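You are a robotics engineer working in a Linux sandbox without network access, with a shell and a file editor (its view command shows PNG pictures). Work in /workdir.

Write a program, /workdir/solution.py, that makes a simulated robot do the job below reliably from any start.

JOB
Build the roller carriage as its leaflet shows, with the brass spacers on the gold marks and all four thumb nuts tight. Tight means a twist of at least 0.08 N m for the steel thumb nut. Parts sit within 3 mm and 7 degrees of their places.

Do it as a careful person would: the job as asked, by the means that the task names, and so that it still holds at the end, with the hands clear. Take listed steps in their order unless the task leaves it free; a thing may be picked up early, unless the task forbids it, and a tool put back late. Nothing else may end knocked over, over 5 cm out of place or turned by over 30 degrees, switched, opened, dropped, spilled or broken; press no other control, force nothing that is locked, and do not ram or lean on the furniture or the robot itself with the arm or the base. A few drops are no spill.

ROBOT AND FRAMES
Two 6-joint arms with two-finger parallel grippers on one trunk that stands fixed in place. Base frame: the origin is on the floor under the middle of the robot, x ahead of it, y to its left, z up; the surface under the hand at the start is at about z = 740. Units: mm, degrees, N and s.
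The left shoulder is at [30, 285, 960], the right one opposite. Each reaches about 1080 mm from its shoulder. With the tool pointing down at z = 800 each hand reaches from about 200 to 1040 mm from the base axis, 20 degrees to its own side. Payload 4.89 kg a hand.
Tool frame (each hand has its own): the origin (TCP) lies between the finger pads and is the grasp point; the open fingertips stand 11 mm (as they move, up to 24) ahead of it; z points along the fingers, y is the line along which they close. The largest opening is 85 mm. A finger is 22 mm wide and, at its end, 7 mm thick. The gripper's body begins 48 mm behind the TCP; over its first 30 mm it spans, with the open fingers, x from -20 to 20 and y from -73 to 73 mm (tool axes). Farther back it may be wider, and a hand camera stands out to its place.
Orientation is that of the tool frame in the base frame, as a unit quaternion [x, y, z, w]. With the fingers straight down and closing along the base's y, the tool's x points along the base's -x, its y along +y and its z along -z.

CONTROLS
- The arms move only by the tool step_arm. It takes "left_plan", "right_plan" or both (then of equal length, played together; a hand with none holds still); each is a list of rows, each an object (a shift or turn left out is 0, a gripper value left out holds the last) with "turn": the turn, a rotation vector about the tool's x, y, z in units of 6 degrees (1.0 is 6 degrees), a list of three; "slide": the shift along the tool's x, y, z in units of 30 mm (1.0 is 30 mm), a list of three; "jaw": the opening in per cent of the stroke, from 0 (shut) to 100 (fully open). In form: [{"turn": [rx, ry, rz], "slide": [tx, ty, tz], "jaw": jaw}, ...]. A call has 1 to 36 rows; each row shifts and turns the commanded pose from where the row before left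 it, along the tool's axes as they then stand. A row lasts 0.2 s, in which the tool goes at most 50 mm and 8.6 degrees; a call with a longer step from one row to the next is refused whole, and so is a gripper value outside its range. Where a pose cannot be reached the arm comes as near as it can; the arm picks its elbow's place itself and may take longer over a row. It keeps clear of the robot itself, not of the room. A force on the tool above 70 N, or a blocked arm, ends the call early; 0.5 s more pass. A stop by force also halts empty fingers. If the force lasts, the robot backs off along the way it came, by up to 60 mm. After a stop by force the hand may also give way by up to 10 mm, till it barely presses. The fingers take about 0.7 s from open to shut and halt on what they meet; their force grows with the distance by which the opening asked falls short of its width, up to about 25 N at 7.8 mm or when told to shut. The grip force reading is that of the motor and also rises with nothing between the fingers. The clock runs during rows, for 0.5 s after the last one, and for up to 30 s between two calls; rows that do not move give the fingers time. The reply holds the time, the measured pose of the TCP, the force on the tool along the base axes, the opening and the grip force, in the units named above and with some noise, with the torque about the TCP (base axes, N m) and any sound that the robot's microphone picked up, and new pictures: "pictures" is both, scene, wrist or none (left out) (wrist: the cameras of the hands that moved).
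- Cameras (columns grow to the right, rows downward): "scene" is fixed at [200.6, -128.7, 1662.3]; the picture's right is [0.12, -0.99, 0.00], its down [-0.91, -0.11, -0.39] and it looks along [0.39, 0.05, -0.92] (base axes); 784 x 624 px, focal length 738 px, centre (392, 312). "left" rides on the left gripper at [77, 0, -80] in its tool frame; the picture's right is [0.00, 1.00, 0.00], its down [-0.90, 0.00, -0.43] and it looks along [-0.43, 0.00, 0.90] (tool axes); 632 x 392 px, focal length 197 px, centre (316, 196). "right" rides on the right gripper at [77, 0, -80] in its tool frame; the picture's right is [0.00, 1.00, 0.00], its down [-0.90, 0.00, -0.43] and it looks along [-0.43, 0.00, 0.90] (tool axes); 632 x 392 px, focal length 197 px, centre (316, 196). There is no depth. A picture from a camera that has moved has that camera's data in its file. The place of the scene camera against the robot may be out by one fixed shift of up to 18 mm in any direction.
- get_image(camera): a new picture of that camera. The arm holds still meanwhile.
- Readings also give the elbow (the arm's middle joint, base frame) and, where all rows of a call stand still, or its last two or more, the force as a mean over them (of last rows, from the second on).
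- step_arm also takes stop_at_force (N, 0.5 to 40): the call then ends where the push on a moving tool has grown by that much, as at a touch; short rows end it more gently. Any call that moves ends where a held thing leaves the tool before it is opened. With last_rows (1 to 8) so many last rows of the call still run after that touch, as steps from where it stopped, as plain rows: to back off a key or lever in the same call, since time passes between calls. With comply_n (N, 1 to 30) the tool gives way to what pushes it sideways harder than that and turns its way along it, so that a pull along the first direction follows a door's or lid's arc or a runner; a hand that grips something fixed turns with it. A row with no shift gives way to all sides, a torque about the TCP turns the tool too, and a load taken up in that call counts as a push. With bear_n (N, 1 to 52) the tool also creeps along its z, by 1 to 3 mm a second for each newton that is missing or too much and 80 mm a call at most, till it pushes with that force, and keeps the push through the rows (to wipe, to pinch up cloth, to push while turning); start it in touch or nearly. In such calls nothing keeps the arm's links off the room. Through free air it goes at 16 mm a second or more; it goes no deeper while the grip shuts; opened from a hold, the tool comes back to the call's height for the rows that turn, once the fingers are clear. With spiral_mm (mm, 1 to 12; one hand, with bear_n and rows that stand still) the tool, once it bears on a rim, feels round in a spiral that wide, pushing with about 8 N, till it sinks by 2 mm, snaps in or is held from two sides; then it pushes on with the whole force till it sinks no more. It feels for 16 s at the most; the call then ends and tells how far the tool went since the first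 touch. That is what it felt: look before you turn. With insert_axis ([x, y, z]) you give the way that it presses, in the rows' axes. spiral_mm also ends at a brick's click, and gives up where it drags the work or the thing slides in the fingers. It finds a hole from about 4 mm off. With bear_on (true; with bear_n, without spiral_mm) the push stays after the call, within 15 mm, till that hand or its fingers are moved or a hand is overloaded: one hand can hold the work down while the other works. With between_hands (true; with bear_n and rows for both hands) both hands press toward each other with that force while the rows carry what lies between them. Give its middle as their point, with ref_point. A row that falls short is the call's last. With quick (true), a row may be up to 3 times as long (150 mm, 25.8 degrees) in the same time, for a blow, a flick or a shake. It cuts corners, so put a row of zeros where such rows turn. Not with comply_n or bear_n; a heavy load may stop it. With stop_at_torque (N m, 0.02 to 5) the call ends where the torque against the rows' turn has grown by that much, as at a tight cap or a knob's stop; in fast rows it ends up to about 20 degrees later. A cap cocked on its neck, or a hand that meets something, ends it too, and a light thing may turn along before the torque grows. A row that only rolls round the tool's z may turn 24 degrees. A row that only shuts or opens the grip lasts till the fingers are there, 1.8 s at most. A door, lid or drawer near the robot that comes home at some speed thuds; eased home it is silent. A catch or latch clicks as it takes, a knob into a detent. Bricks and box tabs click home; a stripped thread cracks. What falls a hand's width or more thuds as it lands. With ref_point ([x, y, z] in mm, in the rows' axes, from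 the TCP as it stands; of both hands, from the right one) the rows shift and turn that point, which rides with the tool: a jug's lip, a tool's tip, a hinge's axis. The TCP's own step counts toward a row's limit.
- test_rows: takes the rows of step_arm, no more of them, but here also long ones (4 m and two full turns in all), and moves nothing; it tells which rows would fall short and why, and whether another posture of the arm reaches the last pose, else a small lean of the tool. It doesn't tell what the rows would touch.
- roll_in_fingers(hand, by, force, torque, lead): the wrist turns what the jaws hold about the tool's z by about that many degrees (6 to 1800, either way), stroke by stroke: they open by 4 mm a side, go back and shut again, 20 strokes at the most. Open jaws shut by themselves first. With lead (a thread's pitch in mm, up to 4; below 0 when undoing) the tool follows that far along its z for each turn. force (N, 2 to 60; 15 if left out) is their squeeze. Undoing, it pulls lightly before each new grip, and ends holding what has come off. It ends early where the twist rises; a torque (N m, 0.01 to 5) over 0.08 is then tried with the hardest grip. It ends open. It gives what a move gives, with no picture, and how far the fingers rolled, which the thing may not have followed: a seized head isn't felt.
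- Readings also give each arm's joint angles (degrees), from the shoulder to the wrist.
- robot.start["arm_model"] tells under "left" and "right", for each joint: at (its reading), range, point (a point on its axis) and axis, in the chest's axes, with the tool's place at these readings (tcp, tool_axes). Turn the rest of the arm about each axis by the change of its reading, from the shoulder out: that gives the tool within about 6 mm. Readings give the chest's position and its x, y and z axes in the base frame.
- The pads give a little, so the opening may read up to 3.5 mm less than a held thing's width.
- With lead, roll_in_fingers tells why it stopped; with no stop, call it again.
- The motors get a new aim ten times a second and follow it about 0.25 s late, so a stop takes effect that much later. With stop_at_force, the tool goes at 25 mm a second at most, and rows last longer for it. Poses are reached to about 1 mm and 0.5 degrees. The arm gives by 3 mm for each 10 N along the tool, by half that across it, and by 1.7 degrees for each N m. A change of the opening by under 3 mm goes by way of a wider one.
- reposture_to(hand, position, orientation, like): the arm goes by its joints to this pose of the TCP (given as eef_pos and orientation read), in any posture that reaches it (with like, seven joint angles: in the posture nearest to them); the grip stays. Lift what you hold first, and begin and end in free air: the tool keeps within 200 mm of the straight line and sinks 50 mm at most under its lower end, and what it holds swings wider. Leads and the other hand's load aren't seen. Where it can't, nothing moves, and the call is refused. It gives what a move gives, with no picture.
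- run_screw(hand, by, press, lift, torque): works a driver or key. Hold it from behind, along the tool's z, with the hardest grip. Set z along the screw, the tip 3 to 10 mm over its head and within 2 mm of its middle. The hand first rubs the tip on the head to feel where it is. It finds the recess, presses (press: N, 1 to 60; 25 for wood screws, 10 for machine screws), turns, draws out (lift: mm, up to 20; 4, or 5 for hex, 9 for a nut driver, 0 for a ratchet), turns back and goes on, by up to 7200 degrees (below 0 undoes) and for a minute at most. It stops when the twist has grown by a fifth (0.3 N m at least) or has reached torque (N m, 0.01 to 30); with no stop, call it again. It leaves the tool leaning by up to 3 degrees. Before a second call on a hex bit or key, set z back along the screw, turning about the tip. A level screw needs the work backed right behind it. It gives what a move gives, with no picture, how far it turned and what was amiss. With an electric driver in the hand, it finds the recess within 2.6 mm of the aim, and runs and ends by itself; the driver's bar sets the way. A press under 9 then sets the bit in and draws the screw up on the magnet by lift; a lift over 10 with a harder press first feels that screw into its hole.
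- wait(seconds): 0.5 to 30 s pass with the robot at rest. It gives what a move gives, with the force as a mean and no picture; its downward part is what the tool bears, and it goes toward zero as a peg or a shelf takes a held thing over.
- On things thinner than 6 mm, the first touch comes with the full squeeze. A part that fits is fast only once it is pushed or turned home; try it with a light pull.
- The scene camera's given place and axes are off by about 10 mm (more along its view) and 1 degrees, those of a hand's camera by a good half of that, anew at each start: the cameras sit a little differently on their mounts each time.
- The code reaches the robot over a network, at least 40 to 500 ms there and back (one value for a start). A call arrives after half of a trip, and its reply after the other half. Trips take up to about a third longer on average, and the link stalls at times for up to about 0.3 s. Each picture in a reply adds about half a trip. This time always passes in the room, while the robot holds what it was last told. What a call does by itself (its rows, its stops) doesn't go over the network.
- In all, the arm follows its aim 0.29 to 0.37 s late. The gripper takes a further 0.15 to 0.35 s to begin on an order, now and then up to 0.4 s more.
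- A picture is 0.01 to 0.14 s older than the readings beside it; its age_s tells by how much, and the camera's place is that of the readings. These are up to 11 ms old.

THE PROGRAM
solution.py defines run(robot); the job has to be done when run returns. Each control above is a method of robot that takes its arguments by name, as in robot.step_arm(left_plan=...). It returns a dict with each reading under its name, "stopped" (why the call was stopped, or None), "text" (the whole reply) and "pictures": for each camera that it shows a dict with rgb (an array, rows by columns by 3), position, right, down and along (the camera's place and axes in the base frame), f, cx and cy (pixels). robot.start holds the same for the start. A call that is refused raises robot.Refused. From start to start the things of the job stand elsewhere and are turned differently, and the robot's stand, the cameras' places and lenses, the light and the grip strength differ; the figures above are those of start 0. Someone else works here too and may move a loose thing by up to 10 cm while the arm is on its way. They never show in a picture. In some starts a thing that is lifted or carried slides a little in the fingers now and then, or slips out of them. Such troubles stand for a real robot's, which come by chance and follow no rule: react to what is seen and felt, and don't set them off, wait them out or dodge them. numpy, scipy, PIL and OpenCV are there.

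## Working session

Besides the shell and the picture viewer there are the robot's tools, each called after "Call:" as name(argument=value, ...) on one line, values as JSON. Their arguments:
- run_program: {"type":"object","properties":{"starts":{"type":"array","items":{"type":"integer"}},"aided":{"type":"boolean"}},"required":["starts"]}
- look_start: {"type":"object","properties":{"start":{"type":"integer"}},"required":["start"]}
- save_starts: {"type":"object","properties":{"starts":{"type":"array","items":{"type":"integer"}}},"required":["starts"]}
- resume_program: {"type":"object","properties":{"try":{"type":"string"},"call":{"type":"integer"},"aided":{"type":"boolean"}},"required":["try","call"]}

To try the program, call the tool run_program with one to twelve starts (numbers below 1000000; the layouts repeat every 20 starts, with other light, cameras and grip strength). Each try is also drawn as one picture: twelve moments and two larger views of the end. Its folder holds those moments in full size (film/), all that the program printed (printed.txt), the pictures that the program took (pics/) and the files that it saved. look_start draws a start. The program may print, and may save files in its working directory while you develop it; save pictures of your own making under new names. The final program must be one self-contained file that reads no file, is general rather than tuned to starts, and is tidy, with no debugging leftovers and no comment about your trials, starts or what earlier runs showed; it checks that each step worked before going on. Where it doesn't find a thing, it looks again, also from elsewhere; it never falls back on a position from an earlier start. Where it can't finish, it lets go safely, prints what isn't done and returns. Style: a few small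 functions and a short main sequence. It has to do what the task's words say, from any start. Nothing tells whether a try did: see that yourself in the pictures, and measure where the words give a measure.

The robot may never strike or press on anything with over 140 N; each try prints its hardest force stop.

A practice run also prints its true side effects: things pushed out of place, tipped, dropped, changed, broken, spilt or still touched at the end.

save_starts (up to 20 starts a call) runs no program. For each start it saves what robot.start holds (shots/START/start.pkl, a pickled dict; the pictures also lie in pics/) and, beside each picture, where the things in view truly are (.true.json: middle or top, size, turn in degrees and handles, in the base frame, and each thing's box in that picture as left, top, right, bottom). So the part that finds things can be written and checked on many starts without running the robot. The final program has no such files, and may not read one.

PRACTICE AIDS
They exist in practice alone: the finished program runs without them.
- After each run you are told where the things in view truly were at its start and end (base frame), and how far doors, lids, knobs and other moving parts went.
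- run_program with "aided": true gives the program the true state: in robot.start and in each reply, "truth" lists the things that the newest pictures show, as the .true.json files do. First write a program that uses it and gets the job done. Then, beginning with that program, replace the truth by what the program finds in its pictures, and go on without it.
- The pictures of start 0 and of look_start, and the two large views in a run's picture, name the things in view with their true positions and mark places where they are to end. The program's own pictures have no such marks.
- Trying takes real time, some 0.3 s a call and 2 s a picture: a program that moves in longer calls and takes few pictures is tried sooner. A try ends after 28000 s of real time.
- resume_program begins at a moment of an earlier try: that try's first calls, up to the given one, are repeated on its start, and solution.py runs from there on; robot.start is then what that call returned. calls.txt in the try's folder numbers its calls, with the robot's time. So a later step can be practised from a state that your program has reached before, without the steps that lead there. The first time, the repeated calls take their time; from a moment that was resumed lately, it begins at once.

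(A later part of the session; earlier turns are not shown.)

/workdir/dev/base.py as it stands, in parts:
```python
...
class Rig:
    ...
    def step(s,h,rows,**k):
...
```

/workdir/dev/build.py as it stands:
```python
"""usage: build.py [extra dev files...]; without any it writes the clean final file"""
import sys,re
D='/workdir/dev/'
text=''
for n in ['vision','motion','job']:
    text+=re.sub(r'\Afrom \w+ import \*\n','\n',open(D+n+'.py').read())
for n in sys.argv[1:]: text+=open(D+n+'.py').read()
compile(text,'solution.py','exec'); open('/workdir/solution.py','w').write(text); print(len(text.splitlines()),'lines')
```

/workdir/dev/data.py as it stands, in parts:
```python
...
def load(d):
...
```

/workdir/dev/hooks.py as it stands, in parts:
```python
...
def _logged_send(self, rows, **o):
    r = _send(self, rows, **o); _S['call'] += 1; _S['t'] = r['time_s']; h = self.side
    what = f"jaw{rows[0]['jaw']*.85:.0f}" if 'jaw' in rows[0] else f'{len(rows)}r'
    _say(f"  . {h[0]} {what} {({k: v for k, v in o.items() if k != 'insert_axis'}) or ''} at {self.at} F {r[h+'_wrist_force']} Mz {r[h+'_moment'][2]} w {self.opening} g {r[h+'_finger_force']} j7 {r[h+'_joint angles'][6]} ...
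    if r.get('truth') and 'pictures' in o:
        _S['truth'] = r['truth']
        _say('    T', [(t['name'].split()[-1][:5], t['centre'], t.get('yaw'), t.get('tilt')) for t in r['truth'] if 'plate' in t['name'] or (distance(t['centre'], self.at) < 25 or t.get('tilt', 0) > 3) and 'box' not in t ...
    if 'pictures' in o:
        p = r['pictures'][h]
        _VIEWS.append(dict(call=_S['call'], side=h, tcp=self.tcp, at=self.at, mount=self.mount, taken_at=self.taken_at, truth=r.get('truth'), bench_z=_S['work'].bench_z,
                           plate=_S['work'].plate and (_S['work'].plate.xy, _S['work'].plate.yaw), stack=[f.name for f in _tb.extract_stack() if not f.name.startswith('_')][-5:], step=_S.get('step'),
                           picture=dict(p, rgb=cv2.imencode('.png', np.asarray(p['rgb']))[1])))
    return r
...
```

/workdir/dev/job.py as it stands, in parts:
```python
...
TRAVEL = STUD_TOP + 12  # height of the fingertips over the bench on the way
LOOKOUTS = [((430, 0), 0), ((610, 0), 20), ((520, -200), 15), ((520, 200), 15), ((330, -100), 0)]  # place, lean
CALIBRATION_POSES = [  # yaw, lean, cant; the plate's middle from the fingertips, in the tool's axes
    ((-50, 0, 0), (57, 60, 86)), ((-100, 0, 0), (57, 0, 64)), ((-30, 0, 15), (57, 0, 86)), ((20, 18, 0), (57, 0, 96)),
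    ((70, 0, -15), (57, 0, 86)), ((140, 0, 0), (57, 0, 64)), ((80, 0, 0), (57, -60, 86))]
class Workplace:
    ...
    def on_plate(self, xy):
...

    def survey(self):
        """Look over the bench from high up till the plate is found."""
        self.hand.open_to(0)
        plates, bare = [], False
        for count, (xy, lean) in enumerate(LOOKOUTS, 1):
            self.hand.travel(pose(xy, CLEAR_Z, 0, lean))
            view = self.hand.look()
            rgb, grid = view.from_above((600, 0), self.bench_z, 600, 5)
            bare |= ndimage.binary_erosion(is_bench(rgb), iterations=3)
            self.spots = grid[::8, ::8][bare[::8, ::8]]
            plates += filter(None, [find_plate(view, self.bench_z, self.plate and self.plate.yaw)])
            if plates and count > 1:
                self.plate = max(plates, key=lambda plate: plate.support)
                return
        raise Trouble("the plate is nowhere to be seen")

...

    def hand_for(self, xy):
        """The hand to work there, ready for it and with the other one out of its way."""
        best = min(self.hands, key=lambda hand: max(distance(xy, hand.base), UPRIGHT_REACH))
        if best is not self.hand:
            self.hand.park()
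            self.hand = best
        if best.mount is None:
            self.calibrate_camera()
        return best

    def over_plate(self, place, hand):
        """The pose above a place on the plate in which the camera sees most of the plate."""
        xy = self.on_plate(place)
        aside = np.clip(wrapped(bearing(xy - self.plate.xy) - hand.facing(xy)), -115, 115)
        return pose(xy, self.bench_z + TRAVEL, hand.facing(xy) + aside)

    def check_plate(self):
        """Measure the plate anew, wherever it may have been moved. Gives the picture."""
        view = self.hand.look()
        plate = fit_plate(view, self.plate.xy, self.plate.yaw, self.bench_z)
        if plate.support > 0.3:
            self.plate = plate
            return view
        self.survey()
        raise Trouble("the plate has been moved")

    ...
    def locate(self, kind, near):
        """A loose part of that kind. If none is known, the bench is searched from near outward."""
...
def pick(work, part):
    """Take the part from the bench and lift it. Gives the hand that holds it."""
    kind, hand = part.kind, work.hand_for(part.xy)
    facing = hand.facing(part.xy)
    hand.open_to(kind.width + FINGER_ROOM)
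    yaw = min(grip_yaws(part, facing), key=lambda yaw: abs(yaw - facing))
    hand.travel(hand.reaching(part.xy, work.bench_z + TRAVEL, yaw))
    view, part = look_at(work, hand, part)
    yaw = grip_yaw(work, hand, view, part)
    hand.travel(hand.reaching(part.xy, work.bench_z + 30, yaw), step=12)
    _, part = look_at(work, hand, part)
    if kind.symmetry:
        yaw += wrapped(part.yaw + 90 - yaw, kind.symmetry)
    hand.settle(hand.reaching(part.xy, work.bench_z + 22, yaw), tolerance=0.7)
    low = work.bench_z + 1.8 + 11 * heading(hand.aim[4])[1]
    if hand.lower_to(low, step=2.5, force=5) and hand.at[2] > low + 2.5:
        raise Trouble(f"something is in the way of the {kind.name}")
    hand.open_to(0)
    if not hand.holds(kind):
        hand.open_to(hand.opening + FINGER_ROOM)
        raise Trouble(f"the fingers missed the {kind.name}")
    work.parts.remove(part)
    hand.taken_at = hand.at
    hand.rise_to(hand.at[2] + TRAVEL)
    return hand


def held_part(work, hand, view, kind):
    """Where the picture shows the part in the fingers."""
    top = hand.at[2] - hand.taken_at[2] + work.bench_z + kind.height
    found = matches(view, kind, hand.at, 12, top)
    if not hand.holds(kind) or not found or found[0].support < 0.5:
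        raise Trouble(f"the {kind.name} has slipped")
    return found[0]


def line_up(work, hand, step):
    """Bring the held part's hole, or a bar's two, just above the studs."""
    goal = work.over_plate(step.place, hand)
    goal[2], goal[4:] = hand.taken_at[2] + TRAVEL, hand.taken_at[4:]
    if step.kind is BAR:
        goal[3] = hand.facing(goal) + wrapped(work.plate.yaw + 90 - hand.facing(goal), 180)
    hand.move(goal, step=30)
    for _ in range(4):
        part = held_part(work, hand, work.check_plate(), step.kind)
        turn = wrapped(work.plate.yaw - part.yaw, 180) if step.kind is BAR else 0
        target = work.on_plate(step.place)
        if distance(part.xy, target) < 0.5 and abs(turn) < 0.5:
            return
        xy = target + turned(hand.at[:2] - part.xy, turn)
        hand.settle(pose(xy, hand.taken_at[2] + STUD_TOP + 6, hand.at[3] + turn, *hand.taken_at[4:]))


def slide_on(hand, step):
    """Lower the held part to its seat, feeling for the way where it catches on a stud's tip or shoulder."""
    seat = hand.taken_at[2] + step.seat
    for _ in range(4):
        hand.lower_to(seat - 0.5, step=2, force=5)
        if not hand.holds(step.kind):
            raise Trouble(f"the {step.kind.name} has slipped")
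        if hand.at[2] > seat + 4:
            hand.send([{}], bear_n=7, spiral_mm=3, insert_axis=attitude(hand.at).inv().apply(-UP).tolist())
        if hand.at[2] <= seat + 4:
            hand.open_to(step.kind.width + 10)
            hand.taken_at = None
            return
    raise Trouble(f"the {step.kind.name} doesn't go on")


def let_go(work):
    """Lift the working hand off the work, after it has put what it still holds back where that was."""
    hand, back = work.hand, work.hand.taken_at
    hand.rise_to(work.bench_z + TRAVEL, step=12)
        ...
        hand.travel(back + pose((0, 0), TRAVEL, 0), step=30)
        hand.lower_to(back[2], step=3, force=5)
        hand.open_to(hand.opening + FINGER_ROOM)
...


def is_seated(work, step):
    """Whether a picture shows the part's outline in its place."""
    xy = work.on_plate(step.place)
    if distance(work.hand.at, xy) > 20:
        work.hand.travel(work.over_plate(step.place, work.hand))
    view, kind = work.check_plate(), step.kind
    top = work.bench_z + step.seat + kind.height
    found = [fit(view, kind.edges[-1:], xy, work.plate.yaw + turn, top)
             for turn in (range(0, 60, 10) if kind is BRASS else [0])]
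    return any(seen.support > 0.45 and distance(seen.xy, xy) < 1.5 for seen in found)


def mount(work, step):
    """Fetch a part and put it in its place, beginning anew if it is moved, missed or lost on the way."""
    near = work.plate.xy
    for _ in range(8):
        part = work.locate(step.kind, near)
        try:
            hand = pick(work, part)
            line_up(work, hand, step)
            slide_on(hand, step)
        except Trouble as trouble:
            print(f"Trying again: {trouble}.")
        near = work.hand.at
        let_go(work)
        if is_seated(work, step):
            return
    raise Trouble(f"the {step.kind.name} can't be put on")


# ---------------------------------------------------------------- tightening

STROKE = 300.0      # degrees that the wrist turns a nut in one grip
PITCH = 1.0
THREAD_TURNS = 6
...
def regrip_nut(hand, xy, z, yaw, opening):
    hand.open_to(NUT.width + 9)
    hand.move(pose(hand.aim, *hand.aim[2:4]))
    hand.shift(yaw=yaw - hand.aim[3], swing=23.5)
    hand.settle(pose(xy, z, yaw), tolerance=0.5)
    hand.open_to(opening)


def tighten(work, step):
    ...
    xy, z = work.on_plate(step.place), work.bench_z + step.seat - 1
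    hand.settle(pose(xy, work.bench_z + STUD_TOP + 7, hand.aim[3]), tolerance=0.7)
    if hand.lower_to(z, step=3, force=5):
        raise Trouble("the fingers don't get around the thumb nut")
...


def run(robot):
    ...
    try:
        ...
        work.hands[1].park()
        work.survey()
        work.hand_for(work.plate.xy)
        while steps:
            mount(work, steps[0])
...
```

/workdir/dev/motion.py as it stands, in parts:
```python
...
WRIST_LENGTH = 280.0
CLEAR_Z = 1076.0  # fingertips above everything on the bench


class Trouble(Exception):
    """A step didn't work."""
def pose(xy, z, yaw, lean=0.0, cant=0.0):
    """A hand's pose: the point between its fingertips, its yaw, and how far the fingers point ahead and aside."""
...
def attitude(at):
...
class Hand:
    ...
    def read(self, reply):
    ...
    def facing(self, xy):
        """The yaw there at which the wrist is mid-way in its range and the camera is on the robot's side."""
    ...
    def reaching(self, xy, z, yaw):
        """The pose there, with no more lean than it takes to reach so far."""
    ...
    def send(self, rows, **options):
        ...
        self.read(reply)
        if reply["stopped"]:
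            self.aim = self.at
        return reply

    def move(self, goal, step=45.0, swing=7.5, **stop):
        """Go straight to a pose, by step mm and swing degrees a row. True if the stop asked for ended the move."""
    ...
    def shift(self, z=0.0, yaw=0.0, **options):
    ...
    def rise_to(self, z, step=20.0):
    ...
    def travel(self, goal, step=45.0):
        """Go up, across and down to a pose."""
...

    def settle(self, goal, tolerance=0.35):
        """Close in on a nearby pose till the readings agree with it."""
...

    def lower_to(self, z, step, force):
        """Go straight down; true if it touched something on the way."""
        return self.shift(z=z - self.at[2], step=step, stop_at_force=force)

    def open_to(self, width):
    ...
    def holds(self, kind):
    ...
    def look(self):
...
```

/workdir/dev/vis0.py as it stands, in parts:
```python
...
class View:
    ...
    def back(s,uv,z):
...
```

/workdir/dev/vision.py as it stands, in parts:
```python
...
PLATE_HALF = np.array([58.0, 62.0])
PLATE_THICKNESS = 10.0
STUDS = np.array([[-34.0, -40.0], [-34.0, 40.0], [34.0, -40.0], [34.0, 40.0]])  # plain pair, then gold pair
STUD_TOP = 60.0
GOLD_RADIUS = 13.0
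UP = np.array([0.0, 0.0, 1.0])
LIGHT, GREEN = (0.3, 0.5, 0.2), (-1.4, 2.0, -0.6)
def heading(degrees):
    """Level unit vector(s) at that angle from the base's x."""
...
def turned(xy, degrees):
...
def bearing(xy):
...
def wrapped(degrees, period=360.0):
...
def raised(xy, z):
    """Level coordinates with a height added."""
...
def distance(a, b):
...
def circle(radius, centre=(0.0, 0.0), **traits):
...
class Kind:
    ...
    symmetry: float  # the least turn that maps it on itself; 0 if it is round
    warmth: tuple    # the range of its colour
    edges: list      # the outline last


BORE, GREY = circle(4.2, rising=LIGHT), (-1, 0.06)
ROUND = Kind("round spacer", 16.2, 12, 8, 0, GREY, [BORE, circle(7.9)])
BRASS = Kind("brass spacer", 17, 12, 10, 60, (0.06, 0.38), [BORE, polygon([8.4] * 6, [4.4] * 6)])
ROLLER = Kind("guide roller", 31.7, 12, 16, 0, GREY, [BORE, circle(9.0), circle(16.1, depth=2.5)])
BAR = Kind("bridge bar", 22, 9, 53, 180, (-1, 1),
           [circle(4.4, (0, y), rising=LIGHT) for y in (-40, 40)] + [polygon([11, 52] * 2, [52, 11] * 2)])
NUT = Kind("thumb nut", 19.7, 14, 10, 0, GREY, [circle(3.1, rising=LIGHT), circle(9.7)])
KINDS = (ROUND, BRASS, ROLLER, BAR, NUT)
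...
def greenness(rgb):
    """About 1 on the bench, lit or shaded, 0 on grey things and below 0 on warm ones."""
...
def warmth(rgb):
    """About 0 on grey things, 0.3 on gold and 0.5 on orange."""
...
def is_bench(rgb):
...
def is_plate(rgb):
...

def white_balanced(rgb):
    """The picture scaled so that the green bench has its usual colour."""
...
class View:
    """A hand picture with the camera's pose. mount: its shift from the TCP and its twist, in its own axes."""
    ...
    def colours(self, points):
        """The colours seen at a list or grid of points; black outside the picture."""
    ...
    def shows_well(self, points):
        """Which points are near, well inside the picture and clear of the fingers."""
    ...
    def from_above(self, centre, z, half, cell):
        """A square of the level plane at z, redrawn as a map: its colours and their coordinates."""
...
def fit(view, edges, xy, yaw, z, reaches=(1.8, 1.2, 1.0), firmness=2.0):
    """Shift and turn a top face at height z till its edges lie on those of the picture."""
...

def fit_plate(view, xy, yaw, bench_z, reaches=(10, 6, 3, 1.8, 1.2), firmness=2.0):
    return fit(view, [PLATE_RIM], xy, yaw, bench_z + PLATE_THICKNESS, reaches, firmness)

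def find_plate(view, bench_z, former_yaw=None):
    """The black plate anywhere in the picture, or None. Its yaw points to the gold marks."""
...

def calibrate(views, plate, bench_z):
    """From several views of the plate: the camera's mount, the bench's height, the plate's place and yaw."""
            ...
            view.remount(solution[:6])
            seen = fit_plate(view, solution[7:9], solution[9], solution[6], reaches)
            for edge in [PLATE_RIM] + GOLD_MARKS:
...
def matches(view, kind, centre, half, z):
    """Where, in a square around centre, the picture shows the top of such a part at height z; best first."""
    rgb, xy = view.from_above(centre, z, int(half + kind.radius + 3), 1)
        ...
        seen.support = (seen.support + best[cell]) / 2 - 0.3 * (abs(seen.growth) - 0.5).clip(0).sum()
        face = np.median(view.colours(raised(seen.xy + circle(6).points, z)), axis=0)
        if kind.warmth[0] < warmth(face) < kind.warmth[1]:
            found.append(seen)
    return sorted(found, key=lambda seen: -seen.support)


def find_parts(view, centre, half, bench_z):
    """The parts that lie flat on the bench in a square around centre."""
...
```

```bash
cd /workdir && python3 - <<'E'
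s=open('dev/vision.py').read()
# plate finding in two stages
a=s.index('def find_plate('); b=s.index('def calibrate(')
s=s[:a]+'''def spot_plate(view, bench_z):
    """The picture's best likeness of a plate with bench all round it: how good it is, its middle, a side's yaw."""
    rgb, xy = view.from_above(view.tcp, bench_z + PLATE_THICKNESS, 450, 3)
    bench = is_bench(rgb).astype(np.float32)
    body = (is_plate(rgb) | is_orange(rgb)).astype(np.float32)
    window = xy[:67, :67] - xy[33, 33]
    guesses = []
    for yaw in range(0, 90, 5):
        out = abs(turned(window, -yaw)).max(-1) - PLATE_HALF.mean()
        inside, around = out < -4, (out > 4) & (out < 14)
        score = cv2.filter2D(body, -1, inside / inside.sum()) * cv2.filter2D(bench, -1, around / around.sum())
        guesses.append((score.max(), xy.reshape(-1, 2)[score.argmax()], yaw))
    return max(guesses, key=lambda guess: guess[0])


def find_plate(view, bench_z, former=None):
    """The plate in a close picture, or None. Its yaw points to the gold marks, or follows a former sighting's."""
    _, middle, yaw = spot_plate(view, bench_z)
    plate = max((fit_plate(view, middle, yaw + turn, bench_z, firmness=2) for turn in (0, 90)),
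                key=lambda seen: seen.support)
    if plate.support < 0.25:
        return None
    if former:
        plate.yaw = former.yaw + wrapped(plate.yaw - former.yaw, 180)
        return plate
    rings = plate.xy + turned(STUDS[:, None] + circle(0.7 * GOLD_RADIUS).points, plate.yaw)
    gold = (warmth(view.colours(raised(rings, bench_z + PLATE_THICKNESS))) > 0.12).reshape(2, -1).mean(1)
    plate.yaw += 180 * (gold[0] > gold[1])
    return plate if abs(gold[0] - gold[1]) > 0.35 else None


'''+s[b:]
s=s.replace("reaches=(10, 6, 3, 1.8, 1.2), firmness=2.0)","reaches=(10, 6, 3, 1.8, 1.2), firmness=1e3)").replace("solution[6], reaches)","solution[6], reaches, firmness=2)")
s=s.replace('''def white_balanced(''','''def is_orange(rgb):
    return greenness(rgb) < -1


def is_brassy(rgb):
    return (warmth(rgb) > 0.06) & ~is_orange(rgb)


def is_grey(rgb):
    return (warmth(rgb) <= 0.06) & ~is_bench(rgb)


def white_balanced(''')
s=s.replace("    warmth: tuple    # the range of its colour\n","").replace("BORE, GREY = circle(4.2, rising=LIGHT), (-1, 0.06)","BORE = circle(4.2, rising=LIGHT)").replace(" GREY,","").replace(" (0.06, 0.38),","").replace(" (-1, 1),\n","\n")
s=s.replace('''        face = np.median(view.colours(raised(seen.xy + circle(6).points, z)), axis=0)
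        if kind.warmth[0] < warmth(face) < kind.warmth[1]:
            found.append(seen)
    return sorted(found, key=lambda seen: -seen.support)
''','''        found.append(seen)
    return found
''').replace("at height z; best first.","at height z.")
a=s.index('def find_parts(')
s=s[:a]+'''def looks_right(view, part, top, is_ground):
    """Whether the part's top has the colour of its kind, and the ground shows beside it."""
    outline = part.kind.edges[-1]
    beside = view.colours(raised(part.xy + turned(outline.points + 3 * outline.normals, part.yaw), top))
    face = np.median(view.colours(raised(part.xy + circle(6).points, top)), axis=0)
    coloured = part.kind is BAR or (is_brassy(face) if part.kind is BRASS else is_grey(face))
    return coloured and is_ground(beside).mean() > 0.25


def find_parts(view, centre, half, ground_z, is_ground=is_bench):
    """The parts that lie flat on the ground in a square around centre."""
    parts = []
    found = [seen for kind in KINDS for seen in matches(view, kind, centre, half, ground_z + kind.height)
             if seen.support > 0.55 and looks_right(view, seen, ground_z + kind.height, is_ground)]
    for seen in sorted(found, key=lambda seen: -seen.support):
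        if all(distance(seen.xy, part.xy) > 14 for part in parts):
            parts.append(seen)
    return parts
'''
open('dev/vision.py','w').write(s)

s=open('dev/motion.py').read()
a=s.index('    def settle('); b=s.index('    def lower_to(')
s=s[:a]+s[b:]
s=s.replace('''        if reply["stopped"]:
            self.aim = self.at
        return reply
''','''        if "row's line" in (reply["stopped"] or ""):
            self.aim = pose(self.aim, self.at[2], *self.aim[3:])
        elif reply["stopped"]:
            self.aim = self.at
        return reply
''')
s=s.replace("return self.shift(z=z - self.at[2], step=step, stop_at_force=force)","return self.shift(z=z - self.aim[2], step=step, stop_at_force=TOUCH)").replace("def lower_to(self, z, step, force):","def lower_to(self, z, step=2.0):")
s=s.replace("CLEAR_Z = 1076.0  # fingertips above everything on the bench\n","CLEAR_Z = 1076.0  # fingertips above everything on the bench\nTOUCH = 5.0  # N\n")
open('dev/motion.py','w').write(s)

s=open('dev/job.py').read()
a=s.index('    def survey('); b=s.index('    def hand_for(')
s=s[:a]+'''    def close_up(self, xy):
        """Look for the plate from above that place. Gives the picture, or None if it isn't in it."""
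        self.hand.travel(self.hand.reaching(xy + (55, 0), self.bench_z + 176, 0))
        view = self.hand.look()
        plate = find_plate(view, self.bench_z, self.plate)
        self.plate = plate or self.plate
        return plate and view

    def survey(self):
        """Look over the bench from high up till the plate is found. Gives a close picture of it."""
        guesses, bare = [], False
        for xy, lean in LOOKOUTS:
            self.hand.travel(pose(xy, CLEAR_Z, 0, lean))
            view = self.hand.look()
            rgb, grid = view.from_above((600, 0), self.bench_z, 600, 5)
            bare |= ndimage.binary_erosion(is_bench(rgb), iterations=3)
            self.spots = grid[::8, ::8][bare[::8, ::8]]
            guesses = sorted(guesses + [spot_plate(view, self.bench_z)], key=lambda guess: guess[0])
            if len(guesses) > 1 and (view := self.close_up(guesses.pop()[1])):
                return view
        raise Trouble("the plate is nowhere to be seen")

    def calibrate_camera(self):
        """Learn how the working hand's camera sits, from views of the plate from all sides."""
        hand = self.hand
        mirror = np.sign(-hand.base[1])
        hand.open_to(0)
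        for _ in range(3):
            views = [self.plate and self.close_up(self.plate.xy) or self.survey()]
            for angles, offset in CALIBRATION_POSES:
                goal = pose(self.plate.xy, self.bench_z + PLATE_THICKNESS, *np.multiply(angles, (mirror, 1, mirror)))
                goal[:3] -= attitude(goal).apply(np.multiply(offset, (1, mirror, 1)))
                hand.move(goal)
                views.append(hand.look())
            mount, bench_z, xy, yaw = calibrate(views, self.plate, self.bench_z)
            plates = [fit_plate(view, xy, yaw, bench_z) for view in views]
            if np.median([plate.support for plate in plates]) > 0.25 and all(
                    distance(plate.xy, xy) < 1.5 for plate in plates):
                hand.mount, self.bench_z, self.plate.xy, self.plate.yaw = mount, bench_z, xy, yaw
                return
        raise Trouble("the views of the plate don't agree")

'''+s[b:]
s=s.replace('''        aside = np.clip(wrapped(bearing(xy - self.plate.xy) - hand.facing(xy)), -115, 115)
        return pose(xy, self.bench_z + TRAVEL, hand.facing(xy) + aside)
''','''        outward = [place * (1, 0), place * (0, 1)] if place[1] else [(0, -1), (0, 1)]
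        aside = min((wrapped(self.plate.yaw + bearing(way) - hand.facing(xy)) for way in outward), key=abs)
        return pose(xy, self.bench_z + TRAVEL, hand.facing(xy) + aside)
''').replace('"""The pose above a place on the plate in which the camera sees most of the plate."""','"""The pose above a stud or a bar\'s place: square to the plate, and with the camera over it."""')
s=s.replace("if plate.support > 0.3:\n            self.plate = plate","if plate.support > 0.2:\n            self.plate = plate")
s=s.replace('''    hand.settle(hand.reaching(part.xy, work.bench_z + 22, yaw), tolerance=0.7)
    low = work.bench_z + 1.8 + 11 * heading(hand.aim[4])[1]
    if hand.lower_to(low, step=2.5, force=5) and''','''    hand.move(hand.reaching(part.xy, work.bench_z + 22, yaw), step=3)
    low = work.bench_z + 2.2 + 11 * heading(hand.aim[4])[1]
    if hand.lower_to(low, step=2.5) and''')
s=s.replace("hand.taken_at = hand.at\n","hand.taken_at = pose(hand.aim, hand.at[2], *hand.aim[3:])\n")
a=s.index('def held_part('); b=s.index('def let_go(')
s=s[:a]+'''def held_part(work, hand, view, kind):
    """Where the picture shows the part in the fingers."""
    top = hand.at[2] - hand.taken_at[2] + work.bench_z + kind.height
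    guesses = [(hand.at[:2], hand.at[3] + 90)] + [(seen.xy, seen.yaw) for seen in matches(view, kind, hand.at, 12, top)]
    part = max((fit(view, kind.edges, xy, yaw, top) for xy, yaw in guesses), key=lambda seen: seen.support)
    if not hand.holds(kind) or part.support < 0.3:
        raise Trouble(f"the {kind.name} has slipped")
    return part


def line_up(work, hand, step):
    """Bring the held part's hole, or a bar's two, just above the studs."""
    goal = work.over_plate(step.place, hand)
    hand.move(pose(goal, hand.aim[2], goal[3], hand.aim[4]), step=30)
    for _ in range(3):
        part = held_part(work, hand, work.check_plate(), step.kind)
        turn = wrapped(work.plate.yaw - part.yaw, 180) if step.kind is BAR else 0
        xy = work.on_plate(step.place) + turned(hand.at[:2] - part.xy, turn)
        correction = distance(xy, hand.aim)
        hand.move(pose(xy, hand.taken_at[2] + STUD_TOP + 8, hand.at[3] + turn, hand.aim[4]), step=1.5, swing=2)
        if correction < 4:
            return


def slide_on(hand, step):
    """Lower the held part to its seat. Where it catches on a stud it is eased off, and at last felt into place."""
    seat = hand.taken_at[2] + step.seat
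    for attempt in range(10):
        touched = hand.lower_to(seat - 4, step=1.5 if step.kind is NUT else 2.5)
        if attempt in (3, 7) and hand.at[2] > seat + 4 and hand.holds(step.kind):
            hand.send([{}], bear_n=6, spiral_mm=3, insert_axis=attitude(hand.at).inv().apply(-UP).tolist())
        if not hand.holds(step.kind):
            raise Trouble(f"the {step.kind.name} has slipped")
        if not touched:
            raise Trouble(f"the {step.kind.name} finds no seat")
        if hand.at[2] <= seat + 4:
            hand.open_to(step.kind.width + 10)
            hand.taken_at = None
            return
        hand.shift(z=1.5, step=0.6)
    raise Trouble(f"the {step.kind.name} doesn't go on")


'''+s[b:]
s=s.replace("hand.lower_to(back[2], step=3, force=5)","hand.lower_to(back[2], step=3)")
a=s.index('def is_seated('); b=s.index('# ---------------------------------------------------------------- tightening')
s=s[:a]+'''def is_seated(work, step):
    """Feel whether a part that got away over its place has landed in it."""
    hand, low = work.hand, work.bench_z + step.seat + 3
    hand.open_to(step.kind.width + 10)
    hand.move(work.over_plate(step.place, hand), step=5)
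    blocked = hand.lower_to(low, step=3)
    if not blocked:
        hand.open_to(0)
    seated = not blocked and hand.holds(step.kind)
    hand.open_to(step.kind.width + 10)
    hand.rise_to(work.bench_z + TRAVEL)
    return seated


def mount(work, step):
    """Fetch a part and put it in its place, beginning anew if it is moved, missed or lost on the way."""
    near = work.plate.xy
    for _ in range(8):
        part = work.locate(step.kind, near)
        try:
            hand = pick(work, part)
            line_up(work, hand, step)
            slide_on(hand, step)
            return let_go(work)
        except Trouble as trouble:
            print(f"Trying again: {trouble}.")
        near = work.hand.at
        let_go(work)
        if distance(work.hand.at, work.on_plate(step.place)) < 15 and is_seated(work, step):
            return
    raise Trouble(f"the {step.kind.name} can't be put on")


'''+s[b:]
s=s.replace('''    hand.move(pose(hand.aim, *hand.aim[2:4]))
    hand.shift(yaw=yaw - hand.aim[3], swing=23.5)
    hand.settle(pose(xy, z, yaw), tolerance=0.5)
''','''    if hand.aim[4:].any():
        hand.move(pose(xy, z, hand.aim[3]))
    hand.move(pose(xy, z, yaw), swing=23.5)
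''')
s=s.replace('''    hand.settle(pose(xy, work.bench_z + STUD_TOP + 7, hand.aim[3]), tolerance=0.7)
    if hand.lower_to(z, step=3, force=5):''','''    hand.move(pose(xy, work.bench_z + STUD_TOP + 8, hand.aim[3]), step=2)
    if hand.lower_to(z, step=3):''')
s=s.replace('''        work.survey()
        work.hand_for(work.plate.xy)
''','''        work.calibrate_camera()
''')
open('dev/job.py','w').write(s)
s=open('dev/hooks.py').read()
s=s.replace("""    if r.get('truth') and 'pictures' in o:""","""    if r.get('truth') and ('pictures' in o or self.taken_at is not None):""")
open('dev/hooks.py','w').write(s)
E
cat > dev/t4.py <<'E'
from vision import *; from data import *
import time,collections
np.set_printoptions(suppress=True,precision=2,linewidth=160)
CAL=pickle.load(open('v/cal.pkl','rb')); S=collections.defaultdict(list)
for d in RUNS:
    L,T=load(d); s=CAL[d]; P=[t for t in T if 'plate' in t['name']][0]
    print(d[-7:],[(round(float(g[0]),2),round(distance(g[1],P['centre']))) for g in [spot_plate(View(r['pictures']['right'],r['right_eef_pos'],None),740) for t,r in L[:3]]])
    for i,(tag,r) in enumerate(L):
        if tag not in('survey','above','close'): continue
        v=View(r['pictures']['right'],r['right_eef_pos'],s[:6]); TT=r['truth']
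        F=find_parts(v,v.eye,260,s[6]) if tag=='survey' else find_parts(v,v.tcp,40,s[6])
        for f in F:
            near=min(TT,key=lambda t:distance(t['centre'],f.xy))
            if distance(near['centre'],f.xy)>3 or f.kind.name not in near['name']: print('  FP',i,tag,f.kind.name,near['name'],distance(near['centre'],f.xy).round(),round(f.support,2))
            else: S[tag,f.kind.name].append(f.support)
        for t in TT:
            if any(k.name in t['name'] for k in KINDS) and not any(distance(f.xy,t['centre'])<3 for f in F) and (v.shows_well(np.array([t['centre']]))[0] if tag=='survey' else distance(t['centre'],v.tcp)<10): print('  MISS',i,tag,t['name'])
for k in sorted(S): print(k,len(S[k]),np.percentile(S[k],[0,5,50]))
E
python3 dev/t4.py; python3 dev/build.py hooks
```

```text
_start1 [(0.68, 2), (0.87, 3), (0.89, 1)]
_start2 [(0.65, 13), (0.87, 13), (0.88, 11)]
_start3 [(0.79, 8), (0.67, 8), (0.86, 5)]
_start4 [(0.62, 18), (0.84, 3), (0.86, 3)]
_start5 [(0.53, 50), (0.8, 12), (0.88, 12)]
  MISS 12 survey white guide roller
  MISS 14 survey orange bridge bar
_start6 [(0.7, 3), (0.87, 7), (0.88, 5)]
_start9 [(0.62, 10), (0.84, 9), (0.87, 4)]
start11 [(0.7, 3), (0.85, 6), (0.87, 3)]
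start12 [(0.78, 8), (0.76, 3), (0.86, 5)]
start13 [(0.85, 6), (0.31, 388), (0.87, 3)]
start16 [(0.83, 11), (0.37, 6), (0.89, 13)]
  MISS 11 survey orange bridge bar
start18 [(0.69, 6), (0.87, 2), (0.88, 4)]
('above', 'brass spacer') 13 [0.77 0.79 0.87]
('above', 'bridge bar') 3 [0.89 0.89 0.9 ]
('above', 'guide roller') 50 [0.65 0.68 0.75]
('above', 'round spacer') 7 [0.77 0.79 0.86]
('above', 'thumb nut') 17 [0.63 0.71 0.9 ]
('close', 'brass spacer') 12 [0.81 0.83 0.89]
('close', 'bridge bar') 22 [0.77 0.78 0.91]
('close', 'guide roller') 2 [0.82 0.82 0.85]
('close', 'round spacer') 19 [0.68 0.77 0.86]
('close', 'thumb nut') 34 [0.74 0.83 0.91]
('survey', 'brass spacer') 71 [0.62 0.66 0.83]
('survey', 'bridge bar') 62 [0.56 0.68 0.91]
('survey', 'guide roller') 144 [0.58 0.65 0.78]
('survey', 'round spacer') 71 [0.61 0.64 0.86]
('survey', 'thumb nut') 134 [0.61 0.69 0.86]
865 lines
```

```bash
cd /workdir && python3 dev/build.py hooks && sed -n '/^def regrip_nut/,$p' dev/job.py
```

```text
865 lines
def regrip_nut(hand, xy, z, yaw, opening):
    hand.open_to(NUT.width + 9)
    if hand.aim[4:].any():
        hand.move(pose(xy, z, hand.aim[3]))
    hand.move(pose(xy, z, yaw), swing=23.5)
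    hand.open_to(opening)


def tighten(work, step):
    """Run the nut down stroke by stroke, then turn it slowly with a hard grip till it resists."""
    hand = work.hand_for(work.on_plate(step.place))
    hand.open_to(NUT.width + 9)
    hand.travel(work.over_plate(step.place, hand))
    work.check_plate()
    xy, z = work.on_plate(step.place), work.bench_z + step.seat - 1
    hand.move(pose(xy, work.bench_z + STUD_TOP + 8, hand.aim[3]), step=2)
    if hand.lower_to(z, step=3):
        raise Trouble("the fingers don't get around the thumb nut")
    run_down = 0
    for _ in range(14):
        regrip_nut(hand, xy, z, hand.facing(xy) + STROKE / 2, NUT.width - 4)
        start = hand.at[3]
        hand.shift(z=-PITCH * STROKE / 360, yaw=-STROKE, swing=23.5, stop_at_torque=0.09)
        run_down += start - hand.at[3]
        if run_down > 360 * THREAD_TURNS - 120:
            break
    resisted = 0
    for _ in range(8):
        regrip_nut(hand, xy, z, hand.facing(xy), 0)
        resisted += hand.shift(yaw=-105, swing=3, stop_at_torque=TIGHT)
        if resisted == 2:
            break
    hand.open_to(NUT.width + 9)
    let_go(work)
    if resisted < 2:
        raise Trouble("the thumb nut doesn't get tight")


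def run(robot):
    work, steps = Workplace(robot), list(LEAFLET)
    try:
        for hand in reversed(work.hands):
            hand.rise_to(CLEAR_Z)
        work.hands[1].park()
        work.calibrate_camera()
        while steps:
            mount(work, steps[0])
            if steps[0].kind is NUT:
                tighten(work, steps[0])
            steps.pop(0)
    except (Trouble, robot.Refused) as trouble:
        print(f"Stopped: {trouble}. Not done: {', '.join(step.kind.name for step in steps)}.")
    let_go(work)
    work.hand.park()
```

Call:
run_program(starts=[8,11], aided=true)

```text
start 8: the program ran to its end; ended at 1324 s after 621 calls; force stops 0; side effects: none; picture: runs/012_start8/film.png
truly, at the start (base frame, mm): black carriage plate middle [565.0, 145.0, 770.0], turned 43.0 degrees; round spacer middle [712.0, 123.0, 746.0], turned -40.0 degrees; white guide roller middle [396.0, 222.0, 746.0], turned 167.0 degrees; round spacer middle [700.0, 168.0, 746.0], turned 163.0 degrees; white guide roller middle [617.0, 306.0, 746.0], turned -28.0 degrees; brass spacer middle [526.0, 369.0, 746.0], turned 85.0 degrees; white guide roller middle [827.0, 129.0, 746.0], turned 106.0 degrees; brass spacer middle [582.0, 393.0, 746.0], turned -164.0 degrees; white guide roller middle [651.0, 259.0, 746.0], turned -35.0 degrees; orange bridge bar middle [390.0, 92.0, 744.0], turned 11.0 degrees; orange bridge bar middle [572.0, -3.0, 744.0], turned -54.0 degrees; steel thumb nut middle [702.0, 31.0, 747.0], turned -153.0 degrees; steel thumb nut middle [547.0, 293.0, 747.0], turned -127.0 degrees; steel thumb nut middle [458.0, 248.0, 747.0], turned 63.0 degrees; steel thumb nut middle [611.0, -114.0, 747.0], turned -13.0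 degrees; flat spares box inner wall middle [756.0, -119.0, 741.0], turned to 0.0 degrees (shut 90.0, open 0.0)
truly, at the end (base frame, mm): black carriage plate middle [560.0, 148.0, 770.0], turned 43.0 degrees; white guide roller middle [563.0, 96.0, 768.0], turned 60.0 degrees; white guide roller middle [508.0, 154.0, 768.0], turned -153.0 degrees; white guide roller middle [612.0, 142.0, 768.0], turned 81.0 degrees; brass spacer middle [557.0, 201.0, 756.0], turned -108.0 degrees; white guide roller middle [558.0, 201.0, 768.0], turned 27.0 degrees; orange bridge bar middle [585.0, 171.0, 778.0], turned 43.0 degrees; orange bridge bar middle [535.0, 125.0, 778.0], turned 43.0 degrees; steel thumb nut middle [562.0, 96.0, 790.0], turned 121.0 degrees; steel thumb nut middle [557.0, 201.0, 790.0], turned 36.0 degrees; steel thumb nut middle [612.0, 142.0, 790.0], turned 48.0 degrees; steel thumb nut middle [508.0, 154.0, 790.0], turned 91.0 degrees
truly, parts that move: flat spares box inner wall turns from 90 (shut) to 0 (open) degrees: 0 at the start, 0 to 0 on the way, 0 at the end; flat spares box front wall turns from 90 (shut) to 0 (open) degrees: -0 at the start, -0 to -0 on the way, -0 at the end
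Trying again: stopped in row 4 (right hand): the held thing left the tool; the commanded pose is now the measured one.
Trying again: the thumb nut finds no seat.
Trying again: stopped in row 3 (right hand): the held thing left the tool; the commanded pose is now the measured one.
Stopped: the thumb nut doesn't get tight. Not done: thumb nut.
calls 621 rt 3074

start 11: the program ran to its end; ended at 1295 s after 651 calls; force stops 0; side effects: none; picture: runs/012_start11/film.png
truly, at the start (base frame, mm): black carriage plate middle [662.0, 15.0, 770.0], turned -46.0 degrees; round spacer middle [619.0, 184.0, 746.0], turned 23.0 degrees; white guide roller middle [472.0, -87.0, 746.0], turned -109.0 degrees; round spacer middle [530.0, 62.0, 746.0], turned 24.0 degrees; white guide roller middle [538.0, -57.0, 746.0], turned 21.0 degrees; brass spacer middle [936.0, -58.0, 746.0], turned 12.0 degrees; white guide roller middle [782.0, 83.0, 746.0], turned 75.0 degrees; brass spacer middle [628.0, -98.0, 746.0], turned 31.0 degrees; white guide roller middle [730.0, -111.0, 746.0], turned -82.0 degrees; orange bridge bar middle [455.0, 10.0, 744.0], turned 93.0 degrees; orange bridge bar middle [813.0, -176.0, 744.0], turned -53.0 degrees; steel thumb nut middle [736.0, -46.0, 747.0], turned -130.0 degrees; steel thumb nut middle [631.0, 129.0, 747.0], turned 85.0 degrees; steel thumb nut middle [746.0, 115.0, 747.0], turned 124.0 degrees; steel thumb nut middle [589.0, -143.0, 747.0], turned -101.0 degrees; roller carriage leaflet middle [907.0, 222.0, 873.0], turned -57.0 degrees
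truly, at the end (base frame, mm): black carriage plate middle [659.0, 15.0, 770.0], turned -46.0 degrees; round spacer middle [664.0, 67.0, 756.0], turned 16.0 degrees; white guide roller middle [654.0, -37.0, 768.0], turned -135.0 degrees; round spacer middle [606.0, 11.0, 756.0], turned 140.0 degrees; white guide roller middle [664.0, 67.0, 768.0], turned 16.0 degrees; white guide roller middle [606.0, 11.0, 768.0], turned 179.0 degrees; brass spacer middle [654.0, -37.0, 756.0], turned -15.0 degrees; white guide roller middle [711.0, 18.0, 768.0], turned -59.0 degrees; orange bridge bar middle [635.0, 39.0, 778.0], turned 134.0 degrees; orange bridge bar middle [682.0, -10.0, 778.0], turned -46.0 degrees; steel thumb nut middle [711.0, 19.0, 790.0], turned -136.0 degrees; steel thumb nut middle [654.0, -38.0, 790.0], turned 10.0 degrees; steel thumb nut middle [663.0, 67.0, 790.0], turned 128.0 degrees; steel thumb nut middle [606.0, 11.0, 790.0], turned 2.0 degrees
truly, parts that move: flat spares box inner wall turns from 90 (shut) to 0 (open) degrees: 0 at the start, 0 to 0 on the way, 0 at the end
Trying again: the brass spacer has slipped.
Trying again: stopped in row 7 (right hand): the held thing left the tool; the commanded pose is now the measured one.
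Trying again: the plate has been moved.
Trying again: the plate has been moved.
Trying again: the plate has been moved.
Trying again: the plate has been moved.
Trying again: the plate has been moved.
calls 651 rt 2514
```

```bash
cd /workdir && cat > dev/lg.sh <<'E'
#!/bin/bash
# lg.sh run from to : compact log between calls
awk -v a=$2 -v b=$3 '{n=substr($1,2)+0} n>=a&&n<=b' runs/$1/log.txt | sed "s/; the commanded.*//; s/the force on the tool changed by as much as was asked/FORCE/; s/(right hand)://; s/(left hand)://; s/{'pictures': 'wrist'}/PIC/; s/'stop_at_//; s/\.0\([],]\)/\1/g; s/  */ /g; s/('plate[^)]*), //" | cut -c1-${4:-190}
E
chmod +x dev/lg.sh; for s in 8 11; do grep "> mount\|> tighten\|!" runs/012_start$s/log.txt | grep -v "! line_up\|! pick" | sed 's/@.*//' | cut -c1-70 | tr '\n' ';'; echo; done; dev/lg.sh 012_start8 545 621 | grep -v "jaw29\| T " | awk '{print}' | sed 's/ F \[/ F[/' | tail -58
```

```text
[25 44s rt48] > mount [ round spacer;[45 86s rt101] > mount [ round spacer;[63 122s rt143] > mount [ brass spacer;[111 222s rt261] > mount [ brass spacer;[133 262s rt304] > mount [ guide roller;[159 315s rt361] > mount [ guide roller;[185 369s rt420] > mount [ guide roller;[201 401s rt449] > mount [ guide roller;[217 431s rt479] > mount [ bridge bar;[243 482s rt534] > mount [ bridge bar;[267 539s rt601] > mount [ thumb nut;[283 570s rt648] > tighten [ thumb nut;[327 664s rt992] > mount [ thumb nut;[343 693s rt1044] > tighten [ thumb nut;[387 788s rt1364] > mount [ thumb nut;[403 817s rt1409] > tighten [ thumb nut;[447 912s rt1765] > mount [ thumb nut;[477 965s rt1837]   ! slide_on Trouble('the thumb nut finds no seat');[549 1129s rt2088] > tighten [ thumb nut;[619 1318s rt3070]  ! tighten Trouble("the thumb nut doesn't get tight;
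[25 41s rt45] > mount [ round spacer;[52 110s rt132] > mount [ round spacer;[81 172s rt207] > mount [ brass spacer;[93 192s rt229]    ! held_part Trouble('the brass spacer has slipped');[119 247s rt287] > mount [ brass spacer;[147 317s rt372] > mount [ guide roller;[167 352s rt412] > mount [ guide roller;[183 384s rt441] > mount [ guide roller;[199 415s rt470] > mount [ guide roller;[215 444s rt498] > mount [ bridge bar;[238 497s rt604] > mount [ bridge bar;[273 556s rt669]    ! check_plate Trouble('the plate has been moved');[302 609s rt732]    ! check_plate Trouble('the plate has been moved');[331 664s rt798]    ! check_plate Trouble('the plate has been moved');[360 717s rt860]    ! check_plate Trouble('the plate has been moved');[385 767s rt928] > mount [ thumb nut;[401 796s rt978] > tighten [ thumb nut;[445 888s rt1303] > mount [ thumb nut;[465 918s rt1343]    ! check_plate Trouble('the plate has been moved');[486 957s rt1412] > tighten [ thumb nut;[530 1050s rt1757] > mount [ thumb nut;[546 1078s rt1803] > tighten [ thumb nut;[590 1171s rt2121] > mount [ thumb nut;[606 1197s rt2158] > tighten [ thumb nut;
[549 1129s rt2088] > tighten [ thumb nut@[34. 40.]]
[550 1131s rt2090] . l 6r at [ 558.51 199.47 1076. 42.2 -0.21 -0.08] F[1.2, -0.1, 0] Mz 0.01 w 29.7 g 0.1 j7 51.8 
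[551 1133s rt2092] . l 7r at [ 341.44 419.06 1075.2 -0.11 0.34 0.34] F[-0.7, 0.3, 0.3] Mz 0.03 w 29.7 g 0.2 j7 -28.8 
[553 1139s rt2096] . r 15r at [ 557.15 201.79 1074.2 42.31 -0.28 -0.23] F[-0.2, 0.1, 0.6] Mz -0.02 w 28.8 g 0.1 j7 -0.8 
[554 1141s rt2098] . r 6r at [557.15 201.19 810.9 42.31 -0.28 -0.23] F[-0.2, 0.3, -0.4] Mz -0.01 w 28.8 g 0.0 j7 -0.8 
[555 1142s rt2099] . r 1r PIC at [557.05 201.09 810.8 42.31 -0.28 -0.23] F[-0.8, -0.3, -0.3] Mz 0.0 w 28.8 g 0.0 j7 -0.8 
[555 1142s rt2099] < check_plate < [561.05 147.6 ] yaw 42.1 sup 0.38 gr [0.]>
[556 1143s rt2100] . r 3r at [557.15 201.09 805.8 42.31 -0.28 -0.23] F[0.5, 0, -0.2] Mz 0.01 w 28.8 g 0.1 j7 -0.7 
[557 1145s rt2102] . r 7r {force': 5.0} at [556.85 201.39 786. 42.31 -0.28 -0.23] F[-0.3, 0.2, 0.2] Mz -0.01 w 28.8 g 0.1 j7 -0.7 
[559 1149s rt2104] . r 7r at [556.96 201.44 785.6 201.32 0.13 -0.09] F[0, -0.4, -0.9] Mz 0.0 w 28.8 g 0.1 j7 -159.6 
[560 1150s rt2109] . r jaw16 at [557.58 200.05 785.6 201.32 0.18 -0.32] F[1.8, -2.7, 0.5] Mz 0.01 w 19.1 g 12.7 j7 -159.7 
[561 1154s rt2153] . r 13r {torque': 0.09} at [557.48 199.37 784.3 -99.33 0.59 0.2 ] F[-0.6, -5.4, 0.5] Mz -0.01 w 19.1 g 12.8 j7 140.9 
[563 1159s rt2169] . r 13r at [557.07 201.3 785.6 201.2 0.15 -0.2 ] F[-0.2, 0.4, -0.4] Mz -0.03 w 28.7 g 0.1 j7 -159.5 
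[564 1160s rt2175] . r jaw16 at [557.27 201.1 785.5 201.2 0.15 -0.2 ] F[2, -2.7, 0.5] Mz -0.05 w 19.4 g 13.4 j7 -159.6 
[565 1164s rt2214] . r 13r {torque': 0.09} at [557.24 201.27 784.3 -98.92 -0.15 0.17] F[-0.1, -0.8, 2.2] Mz 0.01 w 19.4 g 13.1 j7 140.5 
[567 1168s rt2226] . r 13r at [556.92 200.99 785. 200.98 0.27 -0.18] F[0.3, 0.8, -0.1] Mz 0.01 w 28.9 g 0.0 j7 -159.4 
[568 1170s rt2233] . r jaw16 at [556.92 200.99 784.9 201.09 0.27 -0.18] F[0.6, 0, 0] Mz 0.03 w 19.2 g 13.3 j7 -159.4 
[569 1173s rt2264] . r 13r {torque': 0.09} at [557.33 200.81 784.4 -98.92 0.01 0.16] F[0.4, -0.9, 2.1] Mz 0.01 w 19.2 g 12.3 j7 140.5 
[571 1178s rt2273] . r 13r at [557.32 200.71 785. 201.32 0.04 -0.23] F[0.1, -0.2, 0.2] Mz -0.04 w 28.7 g 0.0 j7 -159.7 
[572 1179s rt2277] . r jaw16 at [557.32 200.81 785. 201.43 0.04 -0.23] F[-0.1, -0.1, 0.6] Mz -0.02 w 19.1 g 12.7 j7 -159.7 
[573 1182s rt2306] . r 13r {torque': 0.09} at [557.4 200.74 784.4 -98.76 -0.06 0.25] F[0, -0.2, -0.5] Mz 0.0 w 19.1 g 12.9 j7 140.3 
[575 1187s rt2314] . r 13r at [556.97 201.2 785.2 201.2 0.15 -0.2 ] F[-0.3, -0.1, -0.9] Mz 0.0 w 28.9 g 0.0 j7 -159.6 
[576 1189s rt2321] . r jaw16 at [556.97 201.1 785.1 201.32 0.15 -0.2 ] F[0.6, -1, 0.1] Mz 0.02 w 19.6 g 13.2 j7 -159.6 
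[577 1192s rt2350] . r 13r {torque': 0.09} at [557.16 200.71 784.5 -99.24 0.03 0.32] F[1.4, -3.1, -0.6] Mz -0.01 w 19.6 g 13.2 j7 140.8 
[579 1197s rt2360] . r 13r at [557.31 201.44 785.5 200.98 0.25 -0.07] F[-0.9, -0.6, -0.1] Mz 0.01 w 28.6 g 0.0 j7 -159.3 
[580 1198s rt2368] . r jaw16 at [557.32 201.19 785.7 200.98 0.27 -0.18] F[-0.6, -1.6, 0.2] Mz 0.0 w 19.0 g 13.5 j7 -159.4 
[581 1202s rt2409] . r 13r {torque': 0.09} at [557.27 200.84 784.3 -98.76 -0.07 0.09] F[-0.1, -0.7, 0.1] Mz -0.04 w 19.0 g 12.8 j7 140.4 
[583 1207s rt2418] . r 13r at [557.27 201.1 785.2 201.09 0.15 -0.2 ] F[0.5, 0.4, -0.1] Mz 0.0 w 28.8 g 0.1 j7 -159.5 
[584 1208s rt2426] . r jaw16 at [557.31 201.15 785.4 201.2 0.02 -0.11] F[0.2, 0.2, -0.2] Mz 0.03 w 19.3 g 12.8 j7 -159.5 
[585 1212s rt2461] . r 13r {torque': 0.09} at [557.06 201.01 784.2 -98.76 0.02 0.32] F[0.1, -0.5, 0.9] Mz 0.03 w 19.5 g 13.3 j7 140.4 
[587 1215s rt2472] . r 7r at [557.18 201.14 785.1 51.03 -0.15 0.05] F[-0.4, 0.3, 0.2] Mz 0.02 w 29.0 g 0.1 j7 -9.3 
[588 1217s rt2477] . r jaw0 at [557.08 201.24 785. 51.03 -0.15 0.05] F[-0.3, 0.7, -0.1] Mz -0.02 w 19.1 g 44.1 j7 -9.4 
[589 1225s rt2545] . r 36r {torque': 0.18} at [557.11 201.34 785. -53.9 -0.2 0.1 ] F[-0.6, 0.6, -0.2] Mz 0.0 w 19.1 g 43.6 j7 95.5 
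[591 1228s rt2551] . r 5r at [557.03 201.32 785. 50.93 -0.26 0. ] F[-0.7, 0.4, 0.1] Mz -0.01 w 28.3 g 0.0 j7 -9.2 
[592 1229s rt2557] . r jaw0 at [557.03 201.22 785. 50.93 -0.26 0. ] F[-0.1, 0.1, 0.4] Mz -0.01 w 20.1 g 43.6 j7 -9.3 
[593 1237s rt2625] . r 36r {torque': 0.18} at [557.11 201.34 785. -54. -0.2 0.1 ] F[-0.2, -0.2, -0.1] Mz -0.02 w 20.1 g 43.9 j7 95.5 
[595 1241s rt2631] . r 5r at [557.08 201.34 785. 50.82 -0.15 0.05] F[-1.4, -0.3, 0.7] Mz -0.01 w 28.7 g 0.0 j7 -9.1 
[596 1243s rt2637] . r jaw0 at [556.98 201.24 785. 50.82 -0.15 0.05] F[0.4, -0.4, -0.7] Mz -0.04 w 19.4 g 44.2 j7 -9.2 
[597 1251s rt2696] . r 36r {torque': 0.18} at [557.11 201.44 784.9 -54.26 -0.2 0.1 ] F[-0.3, -0.1, 0.4] Mz -0.01 w 19.4 g 43.2 j7 95.8 
[599 1254s rt2704] . r 5r at [557.03 201.32 785. 50.82 -0.26 0.01] F[-0.5, 0.8, -0.2] Mz 0.01 w 28.4 g 0.0 j7 -9.1 
[600 1255s rt2711] . r jaw0 at [557.03 201.32 785. 50.82 -0.26 0.01] F[-0.4, -0.9, 0.6] Mz 0.02 w 20.0 g 44.3 j7 -9.2 
[601 1263s rt2776] . r 36r {torque': 0.18} at [557.31 201.24 785. -54.26 -0.2 0.1 ] F[-1, 0.4, 0.4] Mz -0.02 w 20.0 g 43.7 j7 95.8 
[603 1267s rt2783] . r 5r at [557.23 201.22 785. 50.57 -0.26 0.01] F[0.2, 0.2, 0.3] Mz -0.01 w 29.2 g 0.1 j7 -8.9 
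[604 1268s rt2787] . r jaw0 at [557.23 201.22 785. 50.57 -0.26 0.01] F[0.8, 0.2, 0] Mz 0.0 w 19.3 g 43.5 j7 -8.9 
[605 1276s rt2872] . r 36r {torque': 0.18} at [557.14 201.49 785. -54.51 -0.26 0. ] F[0.4, 0.4, 0] Mz -0.01 w 19.3 g 43.9 j7 96.1 
[607 1280s rt2878] . r 5r at [557.14 201.42 785. 50.57 -0.05 -0.15] F[0.6, -0.2, 0.1] Mz -0.04 w 28.4 g 0.0 j7 -8.9 
[608 1281s rt2886] . r jaw0 at [557.14 201.42 785. 50.57 -0.05 -0.15] F[0.5, -0.3, 0.2] Mz -0.01 w 19.9 g 43.9 j7 -8.9 
[609 1289s rt2948] . r 36r {torque': 0.18} at [557.05 201.42 785. -54.77 -0.25 0.26] F[0.6, -0.4, 1] Mz 0.02 w 19.9 g 43.9 j7 96.3 
[611 1293s rt2953] . r 5r at [556.77 201.34 785. 50.41 -0.31 -0.15] F[-0.1, 0.4, 0.6] Mz -0.03 w 28.8 g 0.1 j7 -8.8 
[612 1294s rt2959] . r jaw0 at [556.87 201.24 784.9 50.41 -0.31 -0.15] F[0.5, -0.5, 0.6] Mz 0.0 w 19.4 g 43.6 j7 -8.8 
[613 1302s rt3019] . r 36r {torque': 0.18} at [557.06 201.42 784.9 -54.77 -0.1 0.05] F[0, 0.6, 0.3] Mz -0.03 w 19.4 g 43.8 j7 96.4 
[615 1306s rt3024] . r 5r at [557.08 201.44 784.4 50.05 -0.15 0.06] F[-0.7, -0.3, 0.3] Mz 0.01 w 28.4 g 0.0 j7 -8.4 
[616 1307s rt3031] . r jaw0 at [557.08 201.34 784.4 50.05 -0.15 0.06] F[-0.3, 0, 0.1] Mz -0.02 w 19.7 g 43.7 j7 -8.5 
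[617 1315s rt3066] . r 36r {torque': 0.18} at [557.14 201.38 784.9 -55.03 -0.05 0.15] F[-0.6, 0.2, -0.5] Mz 0.03 w 19.7 g 43.3 j7 96.6 
[619 1318s rt3070] . r 3r at [557.24 201.08 809. -55.03 -0.05 0.15] F[-0.8, -0.1, 0] Mz -0.02 w 28.7 g 0.1 j7 96.6 
[619 1318s rt3070] ! tighten Trouble("the thumb nut doesn't get tight")
[620 1320s rt3072] . r 6r at [ 558.36 201.62 1072.7 -55.03 -0.1 0.05] F[-0.1, 0.5, 0.4] Mz 0.01 w 28.7 g 0.1 j7 96.5 
[621 1324s rt3074] . r 15r at [ 327.6 -413.45 1074.7 -1.03 0.23 -0.12] F[-0.4, 0, 0.3] Mz 0.0 w 28.7 g 0.1 j7 -27.9 
```

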